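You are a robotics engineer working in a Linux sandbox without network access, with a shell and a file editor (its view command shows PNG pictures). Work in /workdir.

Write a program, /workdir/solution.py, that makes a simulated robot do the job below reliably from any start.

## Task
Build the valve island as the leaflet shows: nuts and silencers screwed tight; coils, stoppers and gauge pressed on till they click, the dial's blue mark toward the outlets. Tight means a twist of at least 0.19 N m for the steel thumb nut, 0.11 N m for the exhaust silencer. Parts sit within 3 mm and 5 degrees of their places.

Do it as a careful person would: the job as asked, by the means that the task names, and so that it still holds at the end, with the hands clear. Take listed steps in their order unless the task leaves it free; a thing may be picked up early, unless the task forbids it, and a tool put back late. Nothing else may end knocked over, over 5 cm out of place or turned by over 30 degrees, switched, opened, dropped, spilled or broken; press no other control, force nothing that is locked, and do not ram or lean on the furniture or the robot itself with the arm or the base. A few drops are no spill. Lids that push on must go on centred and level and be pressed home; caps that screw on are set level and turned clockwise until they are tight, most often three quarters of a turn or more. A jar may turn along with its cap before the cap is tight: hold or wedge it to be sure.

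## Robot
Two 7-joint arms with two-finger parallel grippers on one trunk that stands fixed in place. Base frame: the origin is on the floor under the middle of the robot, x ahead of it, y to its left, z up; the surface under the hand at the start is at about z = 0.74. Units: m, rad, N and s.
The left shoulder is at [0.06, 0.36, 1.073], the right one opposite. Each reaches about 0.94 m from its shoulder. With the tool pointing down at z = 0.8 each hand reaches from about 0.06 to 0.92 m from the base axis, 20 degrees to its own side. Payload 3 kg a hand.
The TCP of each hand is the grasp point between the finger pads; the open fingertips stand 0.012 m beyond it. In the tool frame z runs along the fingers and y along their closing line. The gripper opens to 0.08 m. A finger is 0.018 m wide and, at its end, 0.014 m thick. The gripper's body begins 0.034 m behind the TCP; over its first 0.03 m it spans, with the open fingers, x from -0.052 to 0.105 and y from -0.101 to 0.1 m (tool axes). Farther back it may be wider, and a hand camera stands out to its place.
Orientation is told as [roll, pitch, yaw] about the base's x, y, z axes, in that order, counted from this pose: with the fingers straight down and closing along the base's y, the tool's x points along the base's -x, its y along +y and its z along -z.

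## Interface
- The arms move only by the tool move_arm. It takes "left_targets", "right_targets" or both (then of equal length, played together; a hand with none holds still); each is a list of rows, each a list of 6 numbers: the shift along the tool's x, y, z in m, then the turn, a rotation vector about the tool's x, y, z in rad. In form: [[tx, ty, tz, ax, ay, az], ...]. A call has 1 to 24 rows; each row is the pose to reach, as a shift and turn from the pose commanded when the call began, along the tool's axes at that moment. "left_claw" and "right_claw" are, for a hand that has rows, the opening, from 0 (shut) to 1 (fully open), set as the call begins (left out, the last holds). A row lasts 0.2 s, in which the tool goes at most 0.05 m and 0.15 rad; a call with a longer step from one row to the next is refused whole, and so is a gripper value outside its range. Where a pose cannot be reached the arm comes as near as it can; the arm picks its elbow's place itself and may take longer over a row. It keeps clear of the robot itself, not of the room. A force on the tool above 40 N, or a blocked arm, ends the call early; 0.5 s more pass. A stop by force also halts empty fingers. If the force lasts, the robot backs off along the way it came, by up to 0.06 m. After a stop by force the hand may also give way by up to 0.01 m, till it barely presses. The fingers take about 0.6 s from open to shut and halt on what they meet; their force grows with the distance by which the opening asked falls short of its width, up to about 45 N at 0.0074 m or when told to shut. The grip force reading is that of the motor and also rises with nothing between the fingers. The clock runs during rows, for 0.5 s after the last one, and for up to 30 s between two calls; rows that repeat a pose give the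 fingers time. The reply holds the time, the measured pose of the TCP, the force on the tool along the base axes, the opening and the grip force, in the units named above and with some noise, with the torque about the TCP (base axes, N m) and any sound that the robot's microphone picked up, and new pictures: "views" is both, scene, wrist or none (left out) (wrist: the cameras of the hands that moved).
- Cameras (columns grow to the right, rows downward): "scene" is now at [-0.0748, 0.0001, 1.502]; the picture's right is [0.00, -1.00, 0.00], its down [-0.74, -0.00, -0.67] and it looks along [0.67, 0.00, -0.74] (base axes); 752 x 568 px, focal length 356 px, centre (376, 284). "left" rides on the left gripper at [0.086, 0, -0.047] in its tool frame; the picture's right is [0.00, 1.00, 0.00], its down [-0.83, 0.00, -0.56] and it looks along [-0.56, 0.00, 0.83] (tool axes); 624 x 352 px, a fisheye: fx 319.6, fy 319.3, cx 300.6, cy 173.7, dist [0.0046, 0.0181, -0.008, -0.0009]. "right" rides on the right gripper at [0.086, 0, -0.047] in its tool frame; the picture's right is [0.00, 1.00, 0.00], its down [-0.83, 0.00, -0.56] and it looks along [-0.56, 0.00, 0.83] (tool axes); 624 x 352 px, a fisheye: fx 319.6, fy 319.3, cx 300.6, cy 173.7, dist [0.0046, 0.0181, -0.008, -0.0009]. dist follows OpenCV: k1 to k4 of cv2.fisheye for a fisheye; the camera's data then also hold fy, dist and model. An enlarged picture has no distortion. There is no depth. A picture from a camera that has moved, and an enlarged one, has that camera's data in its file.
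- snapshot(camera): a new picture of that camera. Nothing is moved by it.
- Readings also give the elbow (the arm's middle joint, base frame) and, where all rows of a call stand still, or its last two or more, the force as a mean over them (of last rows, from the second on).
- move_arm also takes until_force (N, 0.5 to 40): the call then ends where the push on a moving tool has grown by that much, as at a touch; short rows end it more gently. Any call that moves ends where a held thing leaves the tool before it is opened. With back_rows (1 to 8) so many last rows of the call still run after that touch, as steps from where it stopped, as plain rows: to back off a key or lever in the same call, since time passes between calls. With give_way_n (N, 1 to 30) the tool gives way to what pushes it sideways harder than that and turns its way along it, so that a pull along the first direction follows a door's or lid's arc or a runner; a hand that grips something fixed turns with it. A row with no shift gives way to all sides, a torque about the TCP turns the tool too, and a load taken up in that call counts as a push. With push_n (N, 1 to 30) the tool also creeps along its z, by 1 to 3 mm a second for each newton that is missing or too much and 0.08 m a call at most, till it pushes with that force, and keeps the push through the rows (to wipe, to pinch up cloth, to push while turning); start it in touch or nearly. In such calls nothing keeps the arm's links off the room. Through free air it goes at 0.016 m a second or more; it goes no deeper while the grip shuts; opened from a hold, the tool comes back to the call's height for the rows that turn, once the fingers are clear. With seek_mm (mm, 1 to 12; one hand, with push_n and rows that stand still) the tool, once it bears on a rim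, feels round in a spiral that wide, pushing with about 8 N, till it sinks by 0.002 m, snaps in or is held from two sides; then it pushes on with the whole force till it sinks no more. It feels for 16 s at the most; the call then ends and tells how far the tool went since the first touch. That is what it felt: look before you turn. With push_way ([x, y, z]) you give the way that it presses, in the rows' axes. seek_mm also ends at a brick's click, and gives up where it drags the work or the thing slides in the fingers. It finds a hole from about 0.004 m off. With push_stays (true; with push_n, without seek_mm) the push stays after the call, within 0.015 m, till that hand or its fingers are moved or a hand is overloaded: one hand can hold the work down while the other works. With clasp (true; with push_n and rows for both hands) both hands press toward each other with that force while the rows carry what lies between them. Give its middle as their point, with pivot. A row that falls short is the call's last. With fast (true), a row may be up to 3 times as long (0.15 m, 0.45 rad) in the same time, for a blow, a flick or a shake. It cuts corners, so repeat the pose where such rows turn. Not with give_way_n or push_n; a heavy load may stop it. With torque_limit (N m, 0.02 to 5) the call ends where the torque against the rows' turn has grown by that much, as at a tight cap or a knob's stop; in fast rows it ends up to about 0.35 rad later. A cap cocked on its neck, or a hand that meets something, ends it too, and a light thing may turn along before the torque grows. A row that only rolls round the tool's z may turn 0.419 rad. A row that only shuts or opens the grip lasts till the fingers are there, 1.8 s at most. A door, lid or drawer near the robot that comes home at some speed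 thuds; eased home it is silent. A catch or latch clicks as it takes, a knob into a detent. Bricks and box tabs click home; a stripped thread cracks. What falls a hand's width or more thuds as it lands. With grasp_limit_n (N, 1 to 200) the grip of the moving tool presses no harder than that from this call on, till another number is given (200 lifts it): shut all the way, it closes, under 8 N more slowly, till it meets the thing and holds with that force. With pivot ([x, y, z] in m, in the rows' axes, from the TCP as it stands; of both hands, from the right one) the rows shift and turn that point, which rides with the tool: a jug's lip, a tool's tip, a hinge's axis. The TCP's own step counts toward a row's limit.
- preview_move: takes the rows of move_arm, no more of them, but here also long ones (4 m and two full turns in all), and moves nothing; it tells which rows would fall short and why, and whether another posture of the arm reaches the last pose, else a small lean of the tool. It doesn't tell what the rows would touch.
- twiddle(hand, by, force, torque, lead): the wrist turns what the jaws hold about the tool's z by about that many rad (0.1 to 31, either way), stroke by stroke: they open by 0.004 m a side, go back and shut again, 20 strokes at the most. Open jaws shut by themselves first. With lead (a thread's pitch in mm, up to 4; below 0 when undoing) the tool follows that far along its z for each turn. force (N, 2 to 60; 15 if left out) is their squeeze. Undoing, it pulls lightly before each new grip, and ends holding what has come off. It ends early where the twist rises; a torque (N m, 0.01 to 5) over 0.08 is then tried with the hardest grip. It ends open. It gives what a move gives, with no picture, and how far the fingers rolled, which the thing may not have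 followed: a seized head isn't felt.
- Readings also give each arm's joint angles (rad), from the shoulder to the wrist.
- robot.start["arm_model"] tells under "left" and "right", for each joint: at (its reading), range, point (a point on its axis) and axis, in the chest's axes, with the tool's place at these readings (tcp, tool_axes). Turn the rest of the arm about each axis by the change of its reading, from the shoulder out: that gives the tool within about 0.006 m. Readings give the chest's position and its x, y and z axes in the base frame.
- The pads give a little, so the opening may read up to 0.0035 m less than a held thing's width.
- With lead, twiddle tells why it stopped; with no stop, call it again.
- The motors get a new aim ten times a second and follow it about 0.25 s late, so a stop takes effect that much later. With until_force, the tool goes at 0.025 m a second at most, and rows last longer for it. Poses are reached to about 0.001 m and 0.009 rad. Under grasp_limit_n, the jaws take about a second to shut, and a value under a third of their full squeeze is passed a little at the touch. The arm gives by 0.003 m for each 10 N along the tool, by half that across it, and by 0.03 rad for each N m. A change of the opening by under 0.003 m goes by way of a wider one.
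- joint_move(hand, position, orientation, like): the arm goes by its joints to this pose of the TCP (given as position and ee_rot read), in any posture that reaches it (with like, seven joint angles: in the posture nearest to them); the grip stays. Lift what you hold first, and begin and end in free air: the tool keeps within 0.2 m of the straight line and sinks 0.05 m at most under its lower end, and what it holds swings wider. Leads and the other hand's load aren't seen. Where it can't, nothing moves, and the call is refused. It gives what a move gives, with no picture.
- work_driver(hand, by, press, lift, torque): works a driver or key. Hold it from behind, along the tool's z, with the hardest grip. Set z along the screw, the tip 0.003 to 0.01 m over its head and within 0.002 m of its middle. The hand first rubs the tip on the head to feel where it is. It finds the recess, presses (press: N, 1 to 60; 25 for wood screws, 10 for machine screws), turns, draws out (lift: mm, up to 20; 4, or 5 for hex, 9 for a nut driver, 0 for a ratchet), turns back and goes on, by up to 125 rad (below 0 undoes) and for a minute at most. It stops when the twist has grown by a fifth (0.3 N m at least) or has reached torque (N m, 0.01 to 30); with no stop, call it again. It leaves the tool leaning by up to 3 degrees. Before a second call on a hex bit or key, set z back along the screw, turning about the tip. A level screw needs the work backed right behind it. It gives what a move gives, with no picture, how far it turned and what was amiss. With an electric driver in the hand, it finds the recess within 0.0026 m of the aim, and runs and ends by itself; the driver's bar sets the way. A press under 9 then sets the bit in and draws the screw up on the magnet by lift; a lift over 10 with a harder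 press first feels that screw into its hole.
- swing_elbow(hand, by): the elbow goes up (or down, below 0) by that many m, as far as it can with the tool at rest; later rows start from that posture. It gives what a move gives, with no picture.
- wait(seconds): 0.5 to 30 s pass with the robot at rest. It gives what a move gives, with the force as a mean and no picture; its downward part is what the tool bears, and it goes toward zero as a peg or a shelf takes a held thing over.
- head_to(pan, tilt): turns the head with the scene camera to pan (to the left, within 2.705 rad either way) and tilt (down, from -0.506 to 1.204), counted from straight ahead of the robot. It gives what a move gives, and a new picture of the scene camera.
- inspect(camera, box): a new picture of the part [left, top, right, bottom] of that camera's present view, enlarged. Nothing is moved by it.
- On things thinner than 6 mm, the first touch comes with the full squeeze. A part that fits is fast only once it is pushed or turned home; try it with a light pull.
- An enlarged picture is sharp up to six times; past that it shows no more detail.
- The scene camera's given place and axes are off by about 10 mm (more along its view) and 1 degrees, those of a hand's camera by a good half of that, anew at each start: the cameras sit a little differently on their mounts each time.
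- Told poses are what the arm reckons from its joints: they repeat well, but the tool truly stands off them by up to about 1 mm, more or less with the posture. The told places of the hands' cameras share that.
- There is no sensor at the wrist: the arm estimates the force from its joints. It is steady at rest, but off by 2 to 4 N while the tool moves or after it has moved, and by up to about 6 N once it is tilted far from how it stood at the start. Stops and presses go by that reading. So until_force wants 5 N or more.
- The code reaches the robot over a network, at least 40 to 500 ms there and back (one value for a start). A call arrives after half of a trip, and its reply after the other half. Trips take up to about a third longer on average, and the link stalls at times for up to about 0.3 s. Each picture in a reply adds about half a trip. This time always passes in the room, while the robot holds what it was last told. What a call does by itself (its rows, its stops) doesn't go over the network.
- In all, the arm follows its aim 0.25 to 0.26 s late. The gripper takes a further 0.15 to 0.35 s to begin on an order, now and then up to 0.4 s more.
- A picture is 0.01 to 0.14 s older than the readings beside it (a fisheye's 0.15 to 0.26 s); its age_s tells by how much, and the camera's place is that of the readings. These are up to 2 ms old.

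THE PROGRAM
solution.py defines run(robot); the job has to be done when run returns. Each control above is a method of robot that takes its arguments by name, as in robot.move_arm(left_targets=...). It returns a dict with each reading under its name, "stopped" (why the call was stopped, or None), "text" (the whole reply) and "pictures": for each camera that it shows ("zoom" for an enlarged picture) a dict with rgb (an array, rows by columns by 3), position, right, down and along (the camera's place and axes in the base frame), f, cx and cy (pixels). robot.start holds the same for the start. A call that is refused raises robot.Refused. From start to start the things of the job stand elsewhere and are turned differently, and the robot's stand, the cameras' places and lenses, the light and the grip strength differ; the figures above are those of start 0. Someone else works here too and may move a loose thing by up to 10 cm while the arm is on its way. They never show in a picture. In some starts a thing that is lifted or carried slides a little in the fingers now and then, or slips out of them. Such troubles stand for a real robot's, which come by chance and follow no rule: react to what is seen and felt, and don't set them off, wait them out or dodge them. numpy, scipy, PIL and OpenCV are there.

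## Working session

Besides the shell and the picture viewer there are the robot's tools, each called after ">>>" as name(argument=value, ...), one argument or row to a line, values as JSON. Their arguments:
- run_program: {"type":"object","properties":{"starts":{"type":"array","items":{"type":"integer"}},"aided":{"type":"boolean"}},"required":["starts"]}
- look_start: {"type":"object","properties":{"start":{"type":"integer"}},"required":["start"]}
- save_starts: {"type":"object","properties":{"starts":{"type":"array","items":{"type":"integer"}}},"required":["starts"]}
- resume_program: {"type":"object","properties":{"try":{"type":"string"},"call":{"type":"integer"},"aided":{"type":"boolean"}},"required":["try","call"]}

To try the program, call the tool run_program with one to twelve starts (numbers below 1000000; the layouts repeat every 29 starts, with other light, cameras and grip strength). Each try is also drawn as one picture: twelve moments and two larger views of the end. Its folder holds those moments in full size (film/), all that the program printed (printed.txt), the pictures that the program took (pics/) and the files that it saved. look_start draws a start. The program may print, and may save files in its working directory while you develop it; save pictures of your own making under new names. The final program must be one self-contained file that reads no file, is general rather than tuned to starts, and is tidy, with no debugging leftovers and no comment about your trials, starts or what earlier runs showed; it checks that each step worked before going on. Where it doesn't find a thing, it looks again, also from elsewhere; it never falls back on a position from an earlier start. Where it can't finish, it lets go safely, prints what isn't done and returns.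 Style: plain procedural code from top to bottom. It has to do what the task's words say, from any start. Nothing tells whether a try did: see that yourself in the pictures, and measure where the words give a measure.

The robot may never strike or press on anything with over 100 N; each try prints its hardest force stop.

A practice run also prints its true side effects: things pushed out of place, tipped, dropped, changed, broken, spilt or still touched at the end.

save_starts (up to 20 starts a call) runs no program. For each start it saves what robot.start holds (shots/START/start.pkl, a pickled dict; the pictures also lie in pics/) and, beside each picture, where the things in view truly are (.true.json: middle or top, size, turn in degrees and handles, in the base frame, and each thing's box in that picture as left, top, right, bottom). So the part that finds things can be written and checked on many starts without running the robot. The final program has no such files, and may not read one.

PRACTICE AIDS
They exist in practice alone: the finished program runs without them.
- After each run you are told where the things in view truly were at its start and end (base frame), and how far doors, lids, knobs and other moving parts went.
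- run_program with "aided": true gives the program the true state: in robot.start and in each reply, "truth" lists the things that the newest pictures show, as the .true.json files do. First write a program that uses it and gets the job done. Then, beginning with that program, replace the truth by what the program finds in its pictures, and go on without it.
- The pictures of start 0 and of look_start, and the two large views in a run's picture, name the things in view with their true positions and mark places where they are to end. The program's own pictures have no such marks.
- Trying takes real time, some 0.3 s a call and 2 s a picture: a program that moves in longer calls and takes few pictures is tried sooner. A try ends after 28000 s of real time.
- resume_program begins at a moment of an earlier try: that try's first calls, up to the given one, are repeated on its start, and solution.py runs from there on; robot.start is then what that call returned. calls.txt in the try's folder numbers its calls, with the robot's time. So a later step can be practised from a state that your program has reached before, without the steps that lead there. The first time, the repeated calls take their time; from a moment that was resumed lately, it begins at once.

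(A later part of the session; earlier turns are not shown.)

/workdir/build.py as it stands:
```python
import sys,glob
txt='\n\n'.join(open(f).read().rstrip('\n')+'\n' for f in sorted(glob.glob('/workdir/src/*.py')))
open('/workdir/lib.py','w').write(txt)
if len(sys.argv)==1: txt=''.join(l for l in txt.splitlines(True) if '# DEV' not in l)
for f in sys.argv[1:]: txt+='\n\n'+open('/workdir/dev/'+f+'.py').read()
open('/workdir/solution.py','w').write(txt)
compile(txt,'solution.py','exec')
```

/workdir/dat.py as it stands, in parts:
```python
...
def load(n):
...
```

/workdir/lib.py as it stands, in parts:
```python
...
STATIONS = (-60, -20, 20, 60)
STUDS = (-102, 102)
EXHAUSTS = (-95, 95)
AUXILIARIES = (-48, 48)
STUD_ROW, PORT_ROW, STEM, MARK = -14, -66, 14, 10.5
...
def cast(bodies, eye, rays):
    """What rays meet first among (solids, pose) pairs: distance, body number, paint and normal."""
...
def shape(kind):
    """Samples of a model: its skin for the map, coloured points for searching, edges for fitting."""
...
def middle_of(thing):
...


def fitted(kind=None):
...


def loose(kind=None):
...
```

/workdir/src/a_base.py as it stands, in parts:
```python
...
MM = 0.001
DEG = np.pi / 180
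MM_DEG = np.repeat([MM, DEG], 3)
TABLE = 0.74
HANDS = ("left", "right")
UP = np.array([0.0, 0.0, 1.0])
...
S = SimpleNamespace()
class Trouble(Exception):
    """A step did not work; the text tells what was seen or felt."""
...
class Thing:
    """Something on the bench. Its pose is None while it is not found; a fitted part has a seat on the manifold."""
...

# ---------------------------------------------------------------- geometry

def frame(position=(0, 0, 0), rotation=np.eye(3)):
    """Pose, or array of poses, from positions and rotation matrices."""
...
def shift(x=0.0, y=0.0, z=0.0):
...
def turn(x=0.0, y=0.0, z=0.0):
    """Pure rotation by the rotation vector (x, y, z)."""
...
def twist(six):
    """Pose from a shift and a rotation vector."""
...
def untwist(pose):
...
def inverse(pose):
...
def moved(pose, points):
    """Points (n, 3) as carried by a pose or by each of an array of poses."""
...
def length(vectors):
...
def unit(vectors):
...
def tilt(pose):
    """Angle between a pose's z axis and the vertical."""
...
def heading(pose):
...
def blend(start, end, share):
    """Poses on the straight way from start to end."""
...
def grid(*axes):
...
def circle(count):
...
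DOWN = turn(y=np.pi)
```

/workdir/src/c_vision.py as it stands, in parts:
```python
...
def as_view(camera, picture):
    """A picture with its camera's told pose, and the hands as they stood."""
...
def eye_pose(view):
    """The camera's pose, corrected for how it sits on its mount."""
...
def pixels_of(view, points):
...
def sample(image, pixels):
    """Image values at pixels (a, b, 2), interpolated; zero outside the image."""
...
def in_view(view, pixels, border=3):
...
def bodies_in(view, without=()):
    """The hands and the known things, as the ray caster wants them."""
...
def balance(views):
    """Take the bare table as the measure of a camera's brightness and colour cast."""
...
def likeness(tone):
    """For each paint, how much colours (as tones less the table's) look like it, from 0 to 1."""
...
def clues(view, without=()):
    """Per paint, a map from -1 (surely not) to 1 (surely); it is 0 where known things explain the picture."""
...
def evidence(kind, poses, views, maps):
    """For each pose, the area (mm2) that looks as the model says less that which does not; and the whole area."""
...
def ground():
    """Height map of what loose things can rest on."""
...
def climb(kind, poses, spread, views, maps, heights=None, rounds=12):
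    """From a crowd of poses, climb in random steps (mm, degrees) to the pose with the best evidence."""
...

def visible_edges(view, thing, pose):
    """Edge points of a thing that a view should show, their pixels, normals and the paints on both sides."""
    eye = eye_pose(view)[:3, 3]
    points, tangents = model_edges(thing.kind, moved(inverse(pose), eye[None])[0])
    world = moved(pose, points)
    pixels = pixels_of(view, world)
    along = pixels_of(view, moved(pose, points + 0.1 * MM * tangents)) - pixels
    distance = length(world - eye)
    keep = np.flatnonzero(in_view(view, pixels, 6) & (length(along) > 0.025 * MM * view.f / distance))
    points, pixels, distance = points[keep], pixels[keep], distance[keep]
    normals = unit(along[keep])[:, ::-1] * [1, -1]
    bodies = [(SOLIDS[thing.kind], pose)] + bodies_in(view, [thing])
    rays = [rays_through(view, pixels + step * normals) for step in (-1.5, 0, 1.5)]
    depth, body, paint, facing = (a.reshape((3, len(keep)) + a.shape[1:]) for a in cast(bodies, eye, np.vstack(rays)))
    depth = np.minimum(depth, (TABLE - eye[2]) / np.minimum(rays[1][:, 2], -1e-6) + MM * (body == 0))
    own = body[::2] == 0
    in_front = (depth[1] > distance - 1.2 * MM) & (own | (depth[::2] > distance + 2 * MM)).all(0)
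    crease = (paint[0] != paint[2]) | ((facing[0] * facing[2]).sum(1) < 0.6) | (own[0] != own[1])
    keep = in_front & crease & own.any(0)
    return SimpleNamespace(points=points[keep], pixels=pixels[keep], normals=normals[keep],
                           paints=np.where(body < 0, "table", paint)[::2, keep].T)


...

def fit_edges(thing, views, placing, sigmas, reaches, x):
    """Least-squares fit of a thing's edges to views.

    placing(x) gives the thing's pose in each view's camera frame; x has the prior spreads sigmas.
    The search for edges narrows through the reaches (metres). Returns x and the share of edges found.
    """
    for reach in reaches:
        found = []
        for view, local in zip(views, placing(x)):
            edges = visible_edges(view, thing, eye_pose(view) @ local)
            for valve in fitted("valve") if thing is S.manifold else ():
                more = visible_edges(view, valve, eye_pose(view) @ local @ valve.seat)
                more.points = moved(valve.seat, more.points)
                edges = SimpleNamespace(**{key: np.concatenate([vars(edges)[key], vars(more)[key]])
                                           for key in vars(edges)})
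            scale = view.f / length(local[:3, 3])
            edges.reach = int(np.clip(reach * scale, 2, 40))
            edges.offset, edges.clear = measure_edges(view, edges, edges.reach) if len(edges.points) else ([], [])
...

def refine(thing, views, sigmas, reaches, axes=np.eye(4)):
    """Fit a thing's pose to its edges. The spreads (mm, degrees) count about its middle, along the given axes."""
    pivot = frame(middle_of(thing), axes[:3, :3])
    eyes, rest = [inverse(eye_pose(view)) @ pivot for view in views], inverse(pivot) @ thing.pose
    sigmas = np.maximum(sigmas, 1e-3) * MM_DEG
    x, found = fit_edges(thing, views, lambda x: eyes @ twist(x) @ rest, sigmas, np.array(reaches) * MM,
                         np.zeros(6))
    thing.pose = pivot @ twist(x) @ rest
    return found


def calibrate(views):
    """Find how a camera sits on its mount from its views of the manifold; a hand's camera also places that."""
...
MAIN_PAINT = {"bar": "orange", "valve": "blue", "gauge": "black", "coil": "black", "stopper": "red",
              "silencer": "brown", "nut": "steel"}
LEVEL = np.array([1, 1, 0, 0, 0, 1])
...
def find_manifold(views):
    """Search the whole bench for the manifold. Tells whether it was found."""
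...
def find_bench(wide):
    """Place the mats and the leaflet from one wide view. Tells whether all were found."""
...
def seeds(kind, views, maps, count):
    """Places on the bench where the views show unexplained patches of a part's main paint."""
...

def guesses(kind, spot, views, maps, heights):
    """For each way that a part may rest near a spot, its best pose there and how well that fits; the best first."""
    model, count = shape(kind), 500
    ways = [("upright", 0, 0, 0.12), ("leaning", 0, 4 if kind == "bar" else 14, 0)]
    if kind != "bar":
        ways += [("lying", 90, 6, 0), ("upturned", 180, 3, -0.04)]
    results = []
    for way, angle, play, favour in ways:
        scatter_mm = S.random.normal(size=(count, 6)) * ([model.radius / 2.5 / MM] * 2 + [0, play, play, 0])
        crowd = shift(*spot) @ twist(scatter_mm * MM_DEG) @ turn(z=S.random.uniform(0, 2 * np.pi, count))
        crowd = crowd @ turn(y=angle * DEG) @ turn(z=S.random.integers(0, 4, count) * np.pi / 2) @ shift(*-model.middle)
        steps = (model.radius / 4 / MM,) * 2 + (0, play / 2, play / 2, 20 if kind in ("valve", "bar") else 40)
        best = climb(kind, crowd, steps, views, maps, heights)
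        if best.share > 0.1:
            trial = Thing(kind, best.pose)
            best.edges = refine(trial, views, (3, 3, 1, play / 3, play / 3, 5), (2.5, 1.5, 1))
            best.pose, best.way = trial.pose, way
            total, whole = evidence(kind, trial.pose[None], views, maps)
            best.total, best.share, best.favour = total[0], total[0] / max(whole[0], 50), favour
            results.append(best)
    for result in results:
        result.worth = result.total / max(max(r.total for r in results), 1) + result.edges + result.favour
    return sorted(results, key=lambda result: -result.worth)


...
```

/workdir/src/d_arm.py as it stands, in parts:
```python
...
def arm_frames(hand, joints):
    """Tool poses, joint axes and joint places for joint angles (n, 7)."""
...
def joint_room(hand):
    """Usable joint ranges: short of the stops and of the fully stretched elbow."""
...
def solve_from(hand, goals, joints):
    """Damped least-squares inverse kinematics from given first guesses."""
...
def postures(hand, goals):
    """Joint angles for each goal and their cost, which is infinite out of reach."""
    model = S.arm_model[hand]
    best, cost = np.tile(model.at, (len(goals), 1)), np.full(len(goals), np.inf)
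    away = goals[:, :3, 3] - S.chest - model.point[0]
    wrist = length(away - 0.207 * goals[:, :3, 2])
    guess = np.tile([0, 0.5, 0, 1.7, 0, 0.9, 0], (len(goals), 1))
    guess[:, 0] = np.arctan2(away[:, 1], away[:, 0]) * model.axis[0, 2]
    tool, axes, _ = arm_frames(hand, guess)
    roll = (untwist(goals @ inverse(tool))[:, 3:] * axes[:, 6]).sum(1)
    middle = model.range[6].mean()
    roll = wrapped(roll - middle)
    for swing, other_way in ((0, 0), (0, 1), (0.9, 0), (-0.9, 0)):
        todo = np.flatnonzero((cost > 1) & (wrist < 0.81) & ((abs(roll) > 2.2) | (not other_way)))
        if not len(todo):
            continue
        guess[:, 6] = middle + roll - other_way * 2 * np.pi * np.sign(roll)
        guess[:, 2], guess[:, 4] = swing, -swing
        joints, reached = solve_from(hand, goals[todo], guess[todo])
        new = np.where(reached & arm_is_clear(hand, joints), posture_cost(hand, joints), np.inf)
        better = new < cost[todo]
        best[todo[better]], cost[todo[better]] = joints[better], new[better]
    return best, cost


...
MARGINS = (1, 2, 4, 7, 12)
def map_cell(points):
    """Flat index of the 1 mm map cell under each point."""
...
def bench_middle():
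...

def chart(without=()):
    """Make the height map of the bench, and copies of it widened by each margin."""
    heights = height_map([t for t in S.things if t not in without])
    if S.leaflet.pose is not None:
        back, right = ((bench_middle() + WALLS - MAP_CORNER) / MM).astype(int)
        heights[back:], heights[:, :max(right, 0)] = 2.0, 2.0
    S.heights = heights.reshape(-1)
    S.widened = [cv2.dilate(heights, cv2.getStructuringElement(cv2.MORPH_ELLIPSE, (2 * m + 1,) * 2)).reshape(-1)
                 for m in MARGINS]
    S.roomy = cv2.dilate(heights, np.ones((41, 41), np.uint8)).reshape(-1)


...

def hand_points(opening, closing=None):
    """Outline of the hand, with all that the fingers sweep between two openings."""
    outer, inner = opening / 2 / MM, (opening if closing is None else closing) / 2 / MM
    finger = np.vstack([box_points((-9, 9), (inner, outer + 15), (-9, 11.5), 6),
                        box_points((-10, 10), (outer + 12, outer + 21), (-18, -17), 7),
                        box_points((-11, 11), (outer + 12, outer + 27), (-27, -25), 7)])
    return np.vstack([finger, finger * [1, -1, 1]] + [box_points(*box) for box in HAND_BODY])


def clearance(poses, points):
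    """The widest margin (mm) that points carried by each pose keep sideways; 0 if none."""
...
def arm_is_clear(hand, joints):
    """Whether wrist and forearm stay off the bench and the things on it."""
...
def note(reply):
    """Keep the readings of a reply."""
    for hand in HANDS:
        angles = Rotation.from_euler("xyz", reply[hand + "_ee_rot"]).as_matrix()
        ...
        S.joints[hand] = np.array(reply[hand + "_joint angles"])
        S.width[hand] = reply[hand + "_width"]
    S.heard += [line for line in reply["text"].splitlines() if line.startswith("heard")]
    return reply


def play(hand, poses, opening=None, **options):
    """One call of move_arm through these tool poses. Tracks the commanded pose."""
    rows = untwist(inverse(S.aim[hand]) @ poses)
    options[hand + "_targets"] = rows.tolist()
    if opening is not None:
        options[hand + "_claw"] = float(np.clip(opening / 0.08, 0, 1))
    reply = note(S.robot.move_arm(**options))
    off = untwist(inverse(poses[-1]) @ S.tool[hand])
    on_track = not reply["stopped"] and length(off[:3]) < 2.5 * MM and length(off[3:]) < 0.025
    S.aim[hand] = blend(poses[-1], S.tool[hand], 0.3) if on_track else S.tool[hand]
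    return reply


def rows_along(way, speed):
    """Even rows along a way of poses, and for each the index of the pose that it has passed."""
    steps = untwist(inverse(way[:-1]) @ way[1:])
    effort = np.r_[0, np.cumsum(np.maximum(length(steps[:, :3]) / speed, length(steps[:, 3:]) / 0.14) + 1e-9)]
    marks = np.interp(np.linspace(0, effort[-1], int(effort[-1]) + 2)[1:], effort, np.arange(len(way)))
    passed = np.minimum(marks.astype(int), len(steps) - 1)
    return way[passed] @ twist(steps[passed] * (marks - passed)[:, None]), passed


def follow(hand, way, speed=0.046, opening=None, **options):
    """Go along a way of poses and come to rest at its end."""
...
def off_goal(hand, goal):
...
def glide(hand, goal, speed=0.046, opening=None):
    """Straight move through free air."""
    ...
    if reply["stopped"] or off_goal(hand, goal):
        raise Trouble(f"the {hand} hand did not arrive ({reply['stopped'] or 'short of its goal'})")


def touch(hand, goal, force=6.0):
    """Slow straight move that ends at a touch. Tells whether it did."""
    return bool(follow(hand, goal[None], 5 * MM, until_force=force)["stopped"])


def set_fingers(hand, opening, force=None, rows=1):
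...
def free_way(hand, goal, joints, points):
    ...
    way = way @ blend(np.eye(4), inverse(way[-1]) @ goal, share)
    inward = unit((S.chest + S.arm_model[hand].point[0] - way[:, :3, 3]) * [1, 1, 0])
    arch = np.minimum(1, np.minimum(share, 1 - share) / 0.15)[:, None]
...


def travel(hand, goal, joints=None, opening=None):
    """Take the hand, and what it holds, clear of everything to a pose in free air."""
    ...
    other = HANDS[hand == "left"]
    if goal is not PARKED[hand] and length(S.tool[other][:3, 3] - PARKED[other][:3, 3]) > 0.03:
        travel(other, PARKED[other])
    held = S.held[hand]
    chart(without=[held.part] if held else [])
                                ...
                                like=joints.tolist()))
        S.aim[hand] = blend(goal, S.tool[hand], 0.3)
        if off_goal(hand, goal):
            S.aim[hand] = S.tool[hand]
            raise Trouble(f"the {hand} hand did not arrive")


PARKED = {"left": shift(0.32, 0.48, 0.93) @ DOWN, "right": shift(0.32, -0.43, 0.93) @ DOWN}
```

```bash
cd /workdir; git init -q 2>/dev/null; cp -r src v/src_bak1; rm src/e_job.py
python3 - <<'E'
p='src/c_vision.py'; s=open(p).read()
def rep(a,b,n=1):
    global s
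    assert s.count(a)>=1,a
    s=s.replace(a,b)
a=s.index('def guesses(')
s=s[:a]+'''def share_of(thing, views, maps):
    """How much of a thing's visible surface has the right colour, less the part that has not."""
    total, whole = evidence(thing.kind, thing.pose[None], views, maps)
    return total[0] / max(whole[0], 50)


def guesses(kind, spot, views, maps, heights):
    """For each way that a part may rest near a spot, its best pose there and how well that fits; the best first."""
    model, count = shape(kind), 500
    ways = [(0, 0, 0.12), (0, 4 if kind == "bar" else 14, 0)]
    if kind != "bar":
        ways += [(90, 6, 0), (180, 12 * (kind == "valve"), -0.04)]
    results = []
    for angle, play, favour in ways:
        scatter_mm = S.random.normal(size=(count, 6)) * ([model.radius / 2.5 / MM] * 2 + [0, play, play, 0])
        crowd = shift(*spot) @ twist(scatter_mm * MM_DEG) @ turn(z=S.random.uniform(0, 2 * np.pi, count))
        crowd = crowd @ turn(y=angle * DEG) @ turn(z=S.random.integers(0, 4, count) * np.pi / 2) @ shift(*-model.middle)
        steps = (model.radius / 4 / MM,) * 2 + (0, play / 2, play / 2, 20 if kind in ("valve", "bar") else 40)
        best = climb(kind, crowd, steps, views, maps, heights)
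        twins = [np.eye(4)]
        if kind == "valve":
            twins.append(turn(z=np.pi))
        elif angle == 90:
            twins.append(shift(z=model.height) @ turn(x=np.pi))
        for twin in twins if best.share > 0.1 else ():
            trial = Thing(kind, best.pose @ twin)
            edges = refine(trial, views, (3, 3, 1, play / 3, play / 3, 5), (2.5, 1.5, 1))
            total, whole = evidence(kind, trial.pose[None], views, maps)
            results.append(SimpleNamespace(pose=trial.pose, edges=edges, total=total[0], play=play,
                                           share=total[0] / max(whole[0], 50), worth=edges + favour))
    for result in results:
        result.worth += result.total / max(max(r.total for r in results), 1)
    return sorted(results, key=lambda result: -result.worth)


def convincing(share, edges):
    return share > 0.25 and edges > 0.35 and share + edges > 0.9


def sees(view, point, border=10):
    return in_view(view, pixels_of(view, np.array([point])), border)[0]


def survey(views):
    """Look in the views for the parts whose place is not known."""
    heights = ground()
    for kind in MAIN_PAINT:
        while lost := [part for part in loose(kind) if part.pose is None]:
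            maps = [clues(view) for view in views]
            finds = []
            for spot in seeds(kind, views, maps, 2 * len(lost) + (8 if kind in ("gauge", "nut") else 2)):
                showing = [k for k, view in enumerate(views) if sees(view, spot, 0)]
                if showing:
                    finds += guesses(kind, spot, [views[k] for k in showing], [maps[k] for k in showing], heights)[:1]
            S.finds = getattr(S, "finds", []) + [(kind, f) for f in finds]  # DEV
            taken = [place for place, other in S.mirages if other == kind and views[0].camera == "scene"]
            missing = len(lost)
            for find in sorted(finds, key=lambda find: -find.share - find.edges):
                middle = middle_of(Thing(kind, find.pose))
                apart = all(length(middle - place) > min(1.5 * shape(kind).radius, 0.05) for place in taken)
                if lost and apart and convincing(find.share, find.edges):
                    lost.pop().pose = find.pose
                    taken.append(middle)
            if len(lost) == missing:
                break


def mark_angle(gauge, views):
    """Turn about the gauge's axis from where its model has the blue mark to where the views show it, or None."""
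    radius, angle = np.meshgrid(np.linspace(4, 17, 27) * MM, circle(180))
    dial = np.stack([radius * np.sin(angle), -radius * np.cos(angle), 0 * radius + shape("gauge").height], -1)
    points = moved(gauge.pose, dial.reshape(-1, 3))
    pull = 0
    for view in views:
        to_eye = eye_pose(view)[:3, 3] - points
        open_air = cast(bodies_in(view, [gauge]), points[0] + to_eye[0], -unit(to_eye))[0] > length(to_eye)
        tone = np.log(sample(view.light, pixels_of(view, points).reshape(180, 27, 2)) + 0.004) / 2.2
        blue = likeness(tone - S.white[view.camera])["blue"] * open_air.reshape(180, 27) * radius
        facing = unit(to_eye[0]) @ gauge.pose[:3, 2]
        direction = (blue * radius * np.exp(1j * angle)).sum() / (radius ** 2).sum()
        if facing > 0.2 and abs(direction) > 0.005:
            pull += direction * (facing * view.f / length(to_eye[0])) ** 2
    return np.angle(pull) if pull else None
'''
open(p,'w').write(s)

p='src/d_arm.py'; s=open(p).read()
rep('''        S.width[hand] = reply[hand + "_width"]
''','''        S.width[hand] = reply[hand + "_width"]
        if S.held[hand]:
            S.held[hand].part.pose = S.tool[hand] @ S.held[hand].pose
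''')
a=s.index('def play('); b=s.index('def rows_along')
s=s[:a]+'''def play(hand, poses, opening=None, **options):
    """One call of move_arm through these tool poses. Tracks the commanded pose."""
    options[hand + "_targets"] = untwist(inverse(S.aim[hand]) @ poses).tolist()
    if opening is not None:
        options[hand + "_claw"] = float(np.clip(opening / 0.08, 0, 1))
    reply = note(S.robot.move_arm(**options))
    astray = reply["stopped"] or "push_n" in options or off_goal(hand, poses[-1])
    S.aim[hand] = S.tool[hand] if astray else poses[-1]
    return reply


def trim(hand):
    """In free air, count the tool's standing error toward the commanded pose, so that later moves make up for it."""
    error = untwist(inverse(S.aim[hand]) @ S.tool[hand]).reshape(2, 3)
    gain = np.maximum(0.3, 1 - np.array([0.5 * MM, 0.3 * DEG]) / np.maximum(length(error), 1e-9))
    S.aim[hand] = S.aim[hand] @ twist((error * gain[:, None]).ravel())


'''+s[b:]
rep('''        raise Trouble(f"the {hand} hand did not arrive ({reply['stopped'] or 'short of its goal'})")
''','''        raise Trouble(f"the {hand} hand did not arrive ({reply['stopped'] or 'short of its goal'})")
    trim(hand)
''')
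rep('''    """Slow straight move that ends at a touch. Tells whether it did."""
    return bool(follow(hand, goal[None], 5 * MM, until_force=force)["stopped"])
''','''    """Slow straight move that ends at a touch. Tells whether it did."""
    return bool(follow(hand, goal[None], 4 * MM, until_force=force)["stopped"])
''')
rep('''        S.aim[hand] = blend(goal, S.tool[hand], 0.3)
        if off_goal(hand, goal):
            S.aim[hand] = S.tool[hand]
            raise Trouble(f"the {hand} hand did not arrive")
''','''        S.aim[hand] = S.tool[hand] if off_goal(hand, goal) else goal
        if off_goal(hand, goal):
            raise Trouble(f"the {hand} hand did not arrive")
    trim(hand)
''')
rep('PARKED = {"left": shift(0.32, 0.48, 0.93) @ DOWN, "right": shift(0.32, -0.43, 0.93) @ DOWN}','PARKED = {"left": shift(0.27, 0.52, 0.92) @ DOWN, "right": shift(0.28, -0.44, 0.92) @ DOWN}')
rep('''    if goal is not PARKED[hand] and length(S.tool[other][:3, 3] - PARKED[other][:3, 3]) > 0.03:
        travel(other, PARKED[other])
''','''    if goal is not PARKED[hand]:
        park(other)
''')
s+='''

def park(hand):
    if off_goal(hand, PARKED[hand]):
        travel(hand, PARKED[hand])
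'''
rep('''def hand_points(opening, closing=None):
    """Outline of the hand, with all that the fingers sweep between two openings."""
    outer, inner = opening / 2 / MM, (opening if closing is None else closing) / 2 / MM
''','''def hand_points(opening, closing):
    """Outline of the hand, with all that the fingers sweep between two openings."""
    outer, inner = opening / 2 / MM, closing / 2 / MM
''')
rep('''def chart(without=()):''','''def shoulder(hand):
    return S.chest + S.arm_model[hand].point[0]


def chart(without=()):''')
rep('away = goals[:, :3, 3] - S.chest - model.point[0]','away = goals[:, :3, 3] - shoulder(hand)')
rep('(S.chest + S.arm_model[hand].point[0] - way[:, :3, 3])','(shoulder(hand) - way[:, :3, 3])')
open(p,'w').write(s)
E
cat > src/e_look.py <<'E'
# ---------------------------------------------------------------- looking about

def nearest_hand(point):
    return min(HANDS, key=lambda hand: length((point - shoulder(hand))[:2]))


def viewpoints(hand, target, distances, leans, nods=(0,)):
    """Reachable, clear tool poses whose camera sees the target, with their joints and costs."""
    yaw, lean, distance, nod = grid(circle(24), leans, distances, nods)
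    poses = turn(z=yaw) @ turn(y=lean) @ DOWN
    eye = poses @ S.lens[hand].pose @ twist(S.mount[hand]) @ turn(x=nod)
    poses[:, :3, 3] = target - eye[:, :3, 3] - distance[:, None] * eye[:, :3, 2]
    chart()
    poses = poses[clearance(shift(z=-0.02) @ poses, hand_points(0.08, 0)) >= MARGINS[-1]]
    joints, cost = postures(hand, poses)
    good = cost < 2
    if not good.any():
        raise Trouble(f"the {hand} hand finds no place to look from")
    return poses[good], joints[good], cost[good]


def look_down_on(hand, target, distance, radius, next_joints=None):
    """A picture of the target by a hand's camera, from as steep above as is handy."""
    poses, joints, cost = viewpoints(hand, target, (distance, 1.3 * distance), (0, 0.3, 0.6, 0.85))
    eyes = poses @ S.lens[hand].pose
    detour = length(joints - (S.joints[hand] if next_joints is None else next_joints))
    best = np.argmin(cost + 6 * eyes[:, 2, 2] + 6 * length(eyes[:, :3, 3] - target) + 0.3 * detour)
    travel(hand, poses[best], joints[best], opening=0.06)
    return photograph(hand, target, radius)


def calibration_views(hand):
    """Pictures of the manifold from places that differ as much as the arm allows."""
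    target = moved(S.manifold.pose, np.array([[0, -20 * MM, 0]]))[0]
    poses, joints, cost = viewpoints(hand, target, (0.22, 0.28, 0.38), (-0.2, 0, 0.3, 0.6), (-0.15, 0.15))
    distance = length((poses @ S.lens[hand].pose)[:, :3, 3] - target)
    traits = np.c_[0.7 * poses[:, :3, 0], poses[:, :3, 2], 7 * distance]
    chosen = [int(np.argmin(cost + 4 * distance + length(poses[:, :3, 2] + UP) + poses[:, 0, 0]))]
    while len(chosen) < 5:
        novelty = length(traits[:, None] - traits[chosen]).min(1)
        chosen.append(int(np.argmax(novelty - 0.3 * cost - distance)))
    views = []
    for k in sorted(chosen, key=lambda k: -joints[k, 6]):
        travel(hand, poses[k], joints[k])
        views.append(photograph(hand, target, 0.135))
    return views


def wide_view():
    """The whole bench as the head camera sees it, with the hands out of the way."""
    for hand in HANDS:
        park(hand)
    return photograph("scene", [0.68, 0.03, TABLE], 0.66)


def head_views():
    """The bench in three enlarged pictures of the head camera."""
    for hand in HANDS:
        park(hand)
    x, y = bench_middle()
    return [photograph("scene", [x, y + aside, TABLE], 0.31) for aside in (0.38, 0.01, -0.36)]


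def follow_manifold():
    for part in fitted():
        part.pose = S.manifold.pose @ part.seat


def survey_bench():
    """Find the furniture of the bench and the manifold, and learn how the three cameras sit."""
    wide = wide_view()
    S.leaflet.pose = S.manifold.pose = S.mats[0].pose = S.mats[1].pose = None
    balance([wide])
    if not (find_bench(wide) and find_manifold([wide])):
        raise Trouble("the head camera does not show the mats, the leaflet and the manifold")
    for hand in sorted(HANDS, key=lambda hand: hand == nearest_hand(S.manifold.pose[:3, 3])):
        if calibrate(calibration_views(hand)) < 0.6:
            raise Trouble(f"the {hand} camera's pictures of the manifold do not agree")
    views = [wide_view()] + head_views()
    if calibrate(views[::2]) < 0.5:
        raise Trouble("the head camera does not show the manifold where the hands saw it")
    S.leaflet.pose = S.mats[0].pose = S.mats[1].pose = None
    find_bench(views[0])
    balance(views)
    for thing in S.mats + [S.leaflet]:
        refine(thing, views, 5 * LEVEL, (6, 4, 2))
    survey(views[1:])
    sweep(tuple(MAIN_PAINT))


def survey_again():
    """Forget where the loose things were, and find them anew."""
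    views = head_views()
    for part in loose():
        part.pose = None
    if not place_manifold(views[1], 6):
        if not find_manifold(views):
            raise Trouble("the head camera does not show the manifold")
        place_manifold(views[1], 6)
    for mat in S.mats:
        maps = [clues(view, [mat]) for view in views]
        crowd = mat.pose @ twist(S.random.normal(size=(300, 6)) * 40 * LEVEL * MM_DEG * [1, 1, 1, 1, 1, 0.3])
        find = climb(mat.kind, crowd, 8 * LEVEL, views, maps)
        if find.share > share_of(mat, views, maps) + 0.1:
            mat.pose = find.pose
            refine(mat, views, 5 * LEVEL, (6, 4, 2))
    survey(views)


def sweep(kinds):
    """Search the bench with the hands' cameras for as long as a part of these kinds is missing."""
    for x, y in zip(*grid([0.12, -0.14], [0.42, 0.14, -0.14, -0.42])):
        if any(part.pose is None and part.kind in kinds for part in loose()):
            target = np.r_[bench_middle() + [x, y], TABLE]
            survey([look_down_on(nearest_hand(target), target, 0.36, 0.2)])


def place_manifold(view, doubt=3):
    """Fit the manifold, which is known to within the doubt (mm), to a view. Tells whether it is there."""
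    before, close = S.manifold.pose, view.camera in HANDS
    for reaches in ((doubt + 1, 2), (1.2, 1)):
        found = refine(S.manifold, [view], (doubt, doubt, 1 * close, 0.1 * close, 0.1 * close, doubt / 3), reaches)
        follow_manifold()
    log("manifold", view.camera, round(found, 2), untwist(inverse(before) @ S.manifold.pose) / MM_DEG)  # DEV
    if found < 0.5:
        S.manifold.pose = before
    S.manifold.pose = frame(S.manifold.pose[:3, 3]) @ turn(z=heading(S.manifold.pose))
    follow_manifold()
    return found >= 0.5


def locate(part, views):
    """Find a loose part anew, near where it was, in close views. Tells whether it is there."""
    before, spot, part.pose = part.pose, middle_of(part), None
    maps = [clues(view) for view in views]
    finds = guesses(part.kind, spot, views, maps, ground())
    log("locate", part.kind, [(round(tilt(f.pose) / DEG), round(f.share, 2), round(f.edges, 2), round(f.worth, 2)) for f in finds])  # DEV
    if not finds:
        return False
    part.pose, play = finds[0].pose, finds[0].play / 3
    refine(part, views, (2, 2, 2, play, play, 4), (1.5, 1, 0.8))
    edges = refine(Thing(part.kind, part.pose), views[-1:], np.zeros(6), (1,), without=[part])
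    if not convincing(share_of(part, views[-1:], maps[-1:]), edges):
        part.pose = None
        return False
    change = inverse(part.pose) @ before
    spin = np.arctan2(change[1, 0] - change[0, 1], change[0, 0] + change[1, 1])
    if part.kind != "valve":
        part.pose = part.pose @ turn(z=np.pi * round(spin / np.pi) if part.kind == "bar" else spin)
    if part.kind == "gauge":
        part.pose = part.pose @ turn(z=mark_angle(part, views) or 0)
    return True


def shows(view, part):
    """Whether a view has the part whole, and its middle not hidden."""
    eye, middle = eye_pose(view)[:3, 3], middle_of(part)
    distance = length(middle - eye)
    return (sees(view, middle, min(shape(part.kind).radius, 0.025) * view.f / distance)
            and cast(bodies_in(view, [part]), eye, unit(middle - eye)[None])[0][0] > distance)


def review(view, skipped):
    """Check the other loose parts that a close view shows. Tells whether all of them were found."""
    maps = [clues(view, loose())]
    missing = sum(part.pose is None for part in loose())
    for part in loose():
        if part is not skipped and part.pose is not None and shows(view, part):
            trial = Thing(part.kind, part.pose)
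            edges = refine(trial, [view], 3 * LEVEL, (3, 1.5), without=[part])
            if edges > 0.55 and convincing(share_of(trial, [view], maps), edges):
                part.pose = trial.pose
            else:
                locate(part, [view])
    survey([view])
    return sum(part.pose is None for part in loose()) <= missing
E
cat > src/f_plan.py <<'E'
# ---------------------------------------------------------------- planning grips

# Per part (mm): the stretch of its height that the pads take, its width between the fingers for each turn of
# the hand about it, how far over its seat it first meets something, and where it comes to rest by itself.
PARTS = {
    "valve": SimpleNamespace(stretch=(8, 30), widths=(56, 24) * 2, entry=8.5, rest=0),
    "bar": SimpleNamespace(stretch=(0, 8), widths=(18,) * 2, entry=20, rest=0),
    "nut": SimpleNamespace(stretch=(13, 25), widths=(25,) * 24, entry=12, rest=7.5),
    "silencer": SimpleNamespace(stretch=(22, 38), widths=(20.6,) * 24, entry=9, rest=4),
    "coil": SimpleNamespace(stretch=(6, 24), widths=(24,) * 24, entry=16, rest=0),
    "stopper": SimpleNamespace(stretch=(11, 25), widths=(14.8,) * 24, entry=10, rest=0),
    "gauge": SimpleNamespace(stretch=(19, 35), widths=(40,) * 24, entry=10, rest=0),
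}
SCREWS, CLIPS = ("nut", "silencer"), ("coil", "stopper", "gauge")
STANDOFF, WIDE, NARROW = 45 * MM, 10 * MM, 6 * MM


def grips(part, pitches):
    """Tool poses in a part's frame, as (turns about the part, forms of grip), with their widths and costs."""
    data = PARTS[part.kind]
    low, high = np.array(data.stretch) * MM
    asides = (0,) if not any(pitches) else (-8, -4, 0, 4, 8)
    pitch, height, aside = grid(np.multiply(pitches, DEG), np.arange(low - 8 * MM, high + 10 * MM, 2.2 * MM),
                                np.multiply(asides, MM))
    forms = shift(aside, 0, height) @ turn(y=pitch) @ DOWN
    axis = moved(inverse(forms), np.outer(np.linspace(low, high, 21), UP))
    between = (abs(axis[..., 0]) < 8.5 * MM) & (abs(axis[..., 2] - 1.7 * MM) < 9 * MM)
    cover = between.mean(1) * max(1, (high - low) / 0.018)
    off_middle = abs((axis[..., 0] * between).sum(1)) / np.maximum(between.sum(1), 1)
    shallow = moved(inverse(forms), shape(part.kind).hull)[..., 2].min(1) > -0.03
    keep = shallow & (cover > (0.45 if any(pitches) else 0.25))
    forms, cost = forms[keep], (2 * (1 - np.minimum(cover, 1)) + off_middle / 0.008)[keep]
    if part.kind == "bar":
        forms = (shift(x=np.array([0, -0.04, 0.04]))[:, None] @ forms).reshape(-1, 4, 4)
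        cost = np.add.outer([0, 1.5, 1.5], cost).ravel()
    yaws = circle(len(data.widths))
    if len(yaws) > 4:
        yaws = yaws + np.arctan2(part.pose[2, 1], part.pose[2, 0])
    poses = turn(z=yaws)[:, None] @ forms
    widths, cost = np.broadcast_arrays(np.multiply(data.widths, MM)[:, None], cost)
    return poses, widths, cost


def room_cost(poses, widths, slack):
    """Cost of the hand's closeness to the charted things; infinite where it would touch."""
    margin = np.zeros(widths.shape)
    for width in np.unique(widths):
        mine = (widths == width) & (poses[..., 2, 2] < -0.4)
        margin[mine] = clearance(shift(z=-1.2 * MM) @ poses[mine], hand_points(width + slack, width))
    return np.where(margin > 0, 2 / np.maximum(margin, 1), np.inf)


def reach_cost(hand, poses, cost, offset, most=300):
    """Adds, for the cheapest poses, the cost of reaching them and their offset poses; gives the joints of those."""
    cost = np.where(length(poses[..., :3, 3] - 0.207 * poses[..., :3, 2] - shoulder(hand)) < 0.81, cost, np.inf)
    total, joints = np.full(cost.shape, np.inf), np.zeros(cost.shape + (7,))
    best = np.argsort(cost, axis=None)[:min(most, np.isfinite(cost).sum())]
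    if len(best):
        index = np.unravel_index(best, cost.shape)
        found, effort = postures(hand, poses[index])
        joints[index], reached = solve_from(hand, offset(poses[index]), found)
        total[index] = np.where(reached & arm_is_clear(hand, joints[index]), cost[index] + effort, np.inf)
    return total, joints


def backed_off(poses):
    return poses @ shift(z=-STANDOFF)


def hovering(poses):
    return shift(z=0.06) @ poses


def taking_cost(part, poses, widths, cost):
    """For each hand, the costs and joints of taking a part by these grips."""
    tools = part.pose @ poses
    chart(without=[part])
    cost = cost + room_cost(tools, widths, WIDE) + 3 * abs(tools[..., 2, 1]) + 0.1 * S.random.random(cost.shape)
    costs = {}
    for hand in HANDS:
        total, joints = reach_cost(hand, tools, cost, backed_off, 600)
        costs[hand] = total + 0.05 * length(joints - S.joints[hand]), joints
    return costs


def plan_fitting(part, seat):
    """A hand and a grip that suit both where the part is and its seat, or None."""
    if tilt(part.pose) > 40 * DEG:
        return None
    for pitches in [(0,)] if part.kind in SCREWS + ("bar",) else [(0,), (-20, -10, 10, 20)]:
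        poses, widths, cost = grips(part, pitches)
        taking = taking_cost(part, poses, widths, cost)
        tools = S.manifold.pose @ seat @ poses
        room = room_cost(tools, widths, NARROW) + 6 * (1 + tools[..., 2, 2]) ** 0.5
        plans = []
        for hand in HANDS:
            first, first_joints = taking[hand]
            second, second_joints = reach_cost(hand, tools, room + np.where(np.isinf(first).all(0), np.inf, 0), hovering)
            turned = np.broadcast_to(np.arange(len(poses))[:, None], first.shape)
            if part.kind not in ("valve", "gauge"):
                turned = np.broadcast_to(np.argmin(second, 0), first.shape)
            total = first + np.take_along_axis(second, turned, 0)
            i, form = np.unravel_index(np.argmin(total), total.shape)
            j = turned[i, form]
            plans.append(SimpleNamespace(
                hand=hand, grip=poses[i, form], width=widths[i, form], joints=first_joints[i, form], spot=None,
                seat=seat @ poses[j, form] @ inverse(poses[i, form]), end_joints=second_joints[j, form],
                cost=total[i, form]))
        best = min(plans, key=lambda plan: plan.cost)
        if np.isfinite(best.cost):
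            return best
    return None


def free_spots(part, radius, hand):
    """Places with flat ground for this radius, and costs for crowding and for distance from a hand's shoulder."""
    chart(without=[part])
    spots = np.c_[bench_middle() + S.random.uniform([-0.27, -0.45], [0.12, 0.45], (20000, 2)), np.zeros(20000)]
    spots[:, 2] = S.heights[map_cell(spots)]

    def rises(radii):
        distance, angle = grid(radii, circle(20))
        ring = np.c_[distance * np.cos(angle), distance * np.sin(angle), 0 * angle]
        return S.heights[map_cell(spots[:, None] + ring)] - spots[:, 2:]

    spots = spots[(abs(rises(radius * np.array([0.3, 0.6, 1]))) < 0.02 * MM).all(1) & (spots[:, 2] < TABLE + 0.03)]
    crowding = 12 * (rises(radius + np.array([0.008, 0.02, 0.035, 0.05, 0.08])) > 9 * MM).mean(1)
    distance = length((spots - shoulder(hand))[:, :2])
    return spots, crowding + 20 * np.maximum(abs(distance - 0.53) - 0.1, 0)


def plan_spot(part, seat, hand, poses, widths, cost):
    """A free spot where a hand can set the part down, upright if it can, from one of these grips; or None."""
    next_hand = nearest_hand((S.manifold.pose @ seat)[:3, 3])
    model, count = shape(part.kind), 8000
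    stands = {"valve": 0.036, "bar": 0.12, "coil": 0.017, "nut": 0.015}.get(part.kind, 0.011)
    for leans, radius in (((0,), stands), ((-90, 90), model.radius + 0.008), ((180,), model.radius + 0.008)):
        spots, spot_cost = free_spots(part, radius, next_hand)
        if not len(spots):
            continue
        weights = np.exp(-spot_cost / 2) * np.where(spots[:, 2] > TABLE + MM, 4, 1)
        where = S.random.choice(len(spots), count, p=weights / weights.sum())
        which = S.random.integers(0, len(poses), count)
        level_fingers = turn(z=np.arctan2(poses[which, 0, 1], poses[which, 1, 1]))
        targets = turn(z=S.random.uniform(0, 2 * np.pi, count)) @ turn(y=S.random.choice(leans, count) * DEG)
        targets = targets @ level_fingers @ shift(*-model.middle)
        targets = frame(spots[where] - np.outer(moved(targets, model.hull)[..., 2].min(1), UP)) @ targets
        tools = targets @ poses[which]
        head_outward = (targets[:, :3, 2] * unit((spots[where] - shoulder(next_hand)) * [1, 1, 0])).sum(1)
        total = cost[which] + spot_cost[where] + head_outward + 1.5 * (1 + tools[:, 2, 2]) + 0.3 * (spots[where, 2] > TABLE + MM)
        above_table = moved(tools, hand_points(0.03, 0.03)[::4])[..., 2].min(1) > TABLE + 1.5 * MM
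        hopeful = np.argsort(np.where(above_table, total, np.inf))[:min(2500, above_table.sum())]
        total = total[hopeful] + room_cost(tools[hopeful], widths[which[hopeful]], WIDE)
        total, joints = reach_cost(hand, tools[hopeful], total, hovering, 400)
        if np.isfinite(total).any():
            best = np.argmin(total)
            k = hopeful[best]
            return SimpleNamespace(hand=hand, index=which[k], grip=poses[which[k]], width=widths[which[k]],
                                   spot=targets[k], end_joints=joints[best], cost=10 + total[best] + abs(leans[0]) / 9)
    return None


def plan_staging(part, seat):
    """A way to move a part to a better place, or to turn it toward upright, or None."""
    lean = 5 * round(tilt(part.pose) / DEG / 5)
    pitches = np.arange(-180, 180, 5)
    poses, widths, cost = grips(part, pitches[abs(abs(pitches) - lean) <= (15 if part.kind == "bar" else 60)])
    if lean > 40:
        level = abs((part.pose @ poses[:, 0])[:, 2, 1]) < 0.3
        poses, widths, cost = poses[level], widths[level], cost[level]
    else:
        coarse = S.random.permutation(poses.shape[1])[:150]
        poses, widths, cost = poses[:, coarse], widths[:, coarse], cost[:, coarse]
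    plans = []
    for hand, (total, joints) in taking_cost(part, poses, widths, cost).items():
        able = np.isfinite(total)
        if able.any() and (plan := plan_spot(part, seat, hand, poses[able], widths[able], total[able])):
            plan.joints = joints[able][plan.index]
            plans.append(plan)
    return min(plans, key=lambda plan: plan.cost, default=None)


def plan_move(part, seat):
    plan = plan_fitting(part, seat) or plan_staging(part, seat)
    if plan is None:
        raise Trouble(f"no hand finds room to take the {part.kind}")
    return plan
E
cat > src/g_act.py <<'E'
# ---------------------------------------------------------------- handling

PITCH = 1.25 * MM
TIGHT = {"nut": 0.27, "silencer": 0.17}


def approach(part, plan, replan):
    """Look at a part from close by, plan with what is seen, and bring the hand before it. Gives the plan."""
    views = []
    for _ in range(5):
        if not views or views[-1].camera != plan.hand:
            views = [look_down_on(plan.hand, middle_of(part), 0.2, 0.11 + 0.02 * (part.kind == "bar"), plan.joints)]
        else:
            travel(plan.hand, backed_off(part.pose @ plan.grip), plan.joints, plan.width + WIDE)
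            views = [views[0], photograph(plan.hand, middle_of(part), min(shape(part.kind).radius + 0.025, 0.08))]
        before, spot = part.pose, middle_of(part)
        if not locate(part, views):
            S.mirages.append((spot, part.kind))
            raise Trouble(f"the {part.kind} is not where it was seen before")
        change = untwist(inverse(before @ plan.grip) @ part.pose @ plan.grip)
        log("change", change / MM_DEG)  # DEV
        if len(views) == 1 and not review(views[0], part):
            raise Trouble(f"a part near the {part.kind} is not where it was seen before")
        if len(views) == 2 and length(change[:3]) < 3 * MM and length(change[3:]) < 6 * DEG:
            return plan
        plan = replan()
    raise Trouble(f"the pictures of the {part.kind} do not agree")


def close_on(hand, part, grip, width):
    """Move the open hand onto a part and shut it."""
    goal = part.pose @ grip
    glide(hand, goal @ shift(z=-0.028))
    if touch(hand, goal, 10):
        raise Trouble(f"the {hand} hand met something on its way to the {part.kind}")
    set_fingers(hand, 0, force=200)
    log("shut", part.kind, S.width[hand])  # DEV
    if not -4 * MM < S.width[hand] - width < 5 * MM:
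        raise Trouble(f"the fingers shut to {S.width[hand] / MM:.0f} mm on the {part.kind}")


def pick(part, plan):
    hand = plan.hand
    close_on(hand, part, plan.grip, plan.width)
    slip = untwist(inverse(S.tool[hand]) @ part.pose @ plan.grip) * [1, 0, 1, 0, 1, 0]
    S.held[hand] = SimpleNamespace(part=part, pose=twist(slip) @ inverse(plan.grip), width=S.width[hand])
    glide(hand, shift(z=0.04) @ S.aim[hand], speed=0.02)


def check_hold(hand, view):
    """See how the part sits in the fingers."""
    held, tool = S.held[hand], S.tool[hand]
    part = held.part
    if S.width[hand] < held.width - 4 * MM:
        raise Trouble(f"the {part.kind} has left the fingers")
    found = refine(part, [view], (0.5, 0.1, 0.3, 0.1, 0.4, 0.1), (1.5, 1), axes=tool)
    crowd = tool @ twist(S.random.normal(size=(3000, 6)) * [4, 0, 5, 0, 12, 0] * MM_DEG) @ held.pose
    guess = climb(part.kind, crowd, np.zeros(6), [view], [clues(view, [part])], rounds=1).pose
    for start in (part.pose, guess):
        slid = Thing(part.kind, start)
        better = refine(slid, [view], (3, 0.1, 3, 0.1, 8, 0.1), (3, 2, 1), axes=tool, without=[part])
        log("  slid?", round(found, 2), round(better, 2), untwist(inverse(tool) @ slid.pose @ inverse(held.pose)) / MM_DEG)  # DEV
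        if better > found + 0.12:
            part.pose, found = slid.pose, better
    if found < 0.3:
        raise Trouble(f"the picture does not show the {part.kind} in the fingers")
    if part.kind == "gauge":
        part.pose = part.pose @ turn(z=mark_angle(part, [view]) or 0)
    log("hold", round(found, 2), untwist(inverse(tool) @ part.pose @ inverse(held.pose)) / MM_DEG)  # DEV
    held.pose = inverse(tool) @ part.pose


def carry_over(hand, target, joints):
    """Bring the held part over a target pose, and take a picture of both."""
    travel(hand, hovering(target @ inverse(S.held[hand].pose)), joints)
    return photograph(hand, target[:3, 3] + 0.035 * UP, 0.085)


def check_room(hand, target):
    """Make sure that the hand, as it now holds the part, has room where it is to put it."""
    held = S.held[hand]
    chart(without=[held.part])
    if not clearance((target @ inverse(held.pose))[None], hand_points(S.width[hand] + NARROW / 2, S.width[hand]))[0]:
        raise Trouble(f"as the {held.part.kind} sits in the fingers, the hand has no room to put it down")


def let_go(hand, slack):
    """Open the fingers a little and draw the hand back."""
    S.held[hand] = None
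    set_fingers(hand, S.width[hand] + slack + MM, rows=3)
    glide(hand, backed_off(S.aim[hand]), speed=0.02)


def set_down(hand, plan):
    """Stand or lay the held part on the planned spot."""
    held = S.held[hand]
    check_hold(hand, carry_over(hand, plan.spot, plan.end_joints))
    check_room(hand, plan.spot)
    goal = plan.spot @ inverse(held.pose)
    glide(hand, shift(z=8 * MM) @ goal, speed=0.02)
    if not touch(hand, shift(z=-5 * MM) @ goal, 5):
        raise Trouble(f"the {held.part.kind} met no ground where it was to be set down")
    let_go(hand, WIDE)


def height_over(part, seat):
    return (inverse(S.manifold.pose @ seat) @ part.pose)[2, 3]


def press(hand, force, **options):
    """Push straight down with this force."""
    down = (-S.aim[hand][2, :3]).tolist()
    play(hand, np.tile(S.aim[hand], (2, 1, 1)), push_n=force, push_way=down, **options)


def insert(hand, plan):
    """Put the held part into its seat; press a clip till it clicks. The hand still holds it."""
    held = S.held[hand]
    part, data = held.part, PARTS[held.part.kind]

    def tool_at(height):
        return S.manifold.pose @ plan.seat @ shift(z=height * MM) @ inverse(held.pose)

    for _ in range(3):
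        view = carry_over(hand, S.manifold.pose @ plan.seat, plan.end_joints)
        if not place_manifold(view):
            raise Trouble("the manifold is not where it was seen before")
        check_hold(hand, view)
        check_room(hand, S.manifold.pose @ plan.seat)
        if part.kind in SCREWS and tilt(held.pose @ DOWN) > 4 * DEG:
            raise Trouble(f"the {part.kind} sits askew in the fingers")
        S.heard.clear()
        glide(hand, tool_at(data.entry + 14), speed=0.02)
        glide(hand, tool_at(data.entry + 4), speed=0.005)
        log("before", untwist(inverse(S.manifold.pose @ plan.seat) @ part.pose) / MM_DEG)  # DEV
        touch(hand, tool_at(-4))
        log("touch", untwist(inverse(S.manifold.pose @ plan.seat) @ part.pose) / MM_DEG, S.heard)  # DEV
        if height_over(part, plan.seat) > (data.rest + 1.5) * MM:
            press(hand, 10 if part.kind in SCREWS else 14, seek_mm=4)
            log("seek", untwist(inverse(S.manifold.pose @ plan.seat) @ part.pose) / MM_DEG, S.heard)  # DEV
        home = height_over(part, plan.seat) < (data.rest + (3.2 if part.kind in SCREWS else 1.5)) * MM
        if home and part.kind in CLIPS:
            touch(hand, shift(z=-6 * MM) @ S.aim[hand], 10)
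            log("press", untwist(inverse(S.manifold.pose @ plan.seat) @ part.pose) / MM_DEG, S.heard)  # DEV
            home = bool(S.heard)
        if home:
            return
        glide(hand, shift(z=0.03) @ S.aim[hand], speed=0.01)
    raise Trouble(f"the {part.kind} does not go into its seat")


def check_seated(hand, part, seat):
    """Look at a part that was let go in its seat. Gives its height over the seat."""
    part.seat, part.pose = None, S.manifold.pose @ part.seat
    view = photograph(hand, middle_of(part), 0.08)
    place_manifold(view)
    edges = refine(part, [view], (0.7, 0.7, 3, 0.5, 0.5, 1), (3, 2, 1))
    share = share_of(part, [view], [clues(view, [part])])
    off = untwist(inverse(S.manifold.pose @ seat) @ part.pose)
    log("seated", part.kind, round(share, 2), round(edges, 2), off / MM_DEG)  # DEV
    allowed = (PARTS[part.kind].rest + 1.5) * MM
    if edges < 0.35 or length(off[:2]) > 2 * MM or off[2] > allowed or length(off[3:5]) > 4 * DEG:
        raise Trouble(f"the picture does not show the {part.kind} in its seat")
    if part.kind == "gauge":
        log("mark", (mark_angle(part, [view]) or 0) / DEG)  # DEV
    part.seat = seat @ shift(z=off[2] * (part.kind in SCREWS))
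    follow_manifold()
    return off[2]


def roll_range(hand, part, centre):
    """How far the hand, with open fingers, can roll back and on about a screw."""
    chart(without=[part])
    rolls = np.arange(-48, 49) * 0.1
    _, axes, _ = arm_frames(hand, S.joints[hand][None])
    wrist = S.joints[hand][6] + rolls * np.sign(axes[0, 6] @ centre[:3, 2])
    low, high = joint_room(hand)
    margin = clearance(shift(z=-MM) @ centre @ turn(z=rolls), hand_points(S.width[hand] + NARROW + MM, S.width[hand]))
    blocked = rolls[(margin < 2) | (wrist < low[6] + 0.2) | (wrist > high[6] - 0.2) | (abs(rolls) > 4.75)]
    return blocked[blocked < 0].max() + 0.1, blocked[blocked > 0].min() - 0.1


def roll(hand, centre, start, end, step, **options):
    """Roll the tool about its axis. Gives the angle that it has reached and whether the twist stopped it."""
    angles = np.linspace(start, end, min(int(abs(end - start) / step) + 2, 21))
    reply = play(hand, centre @ turn(z=np.r_[[start] * (2 if "opening" in options else 0), angles]), **options)
    stop = reply["stopped"] or ""
    if stop and "torque" not in stop:
        raise Trouble(f"the {hand} hand was stopped in a turn ({stop})")
    return end + heading(inverse(centre @ turn(z=end)) @ S.tool[hand]) if abs(end - start) < 3 or not stop else \
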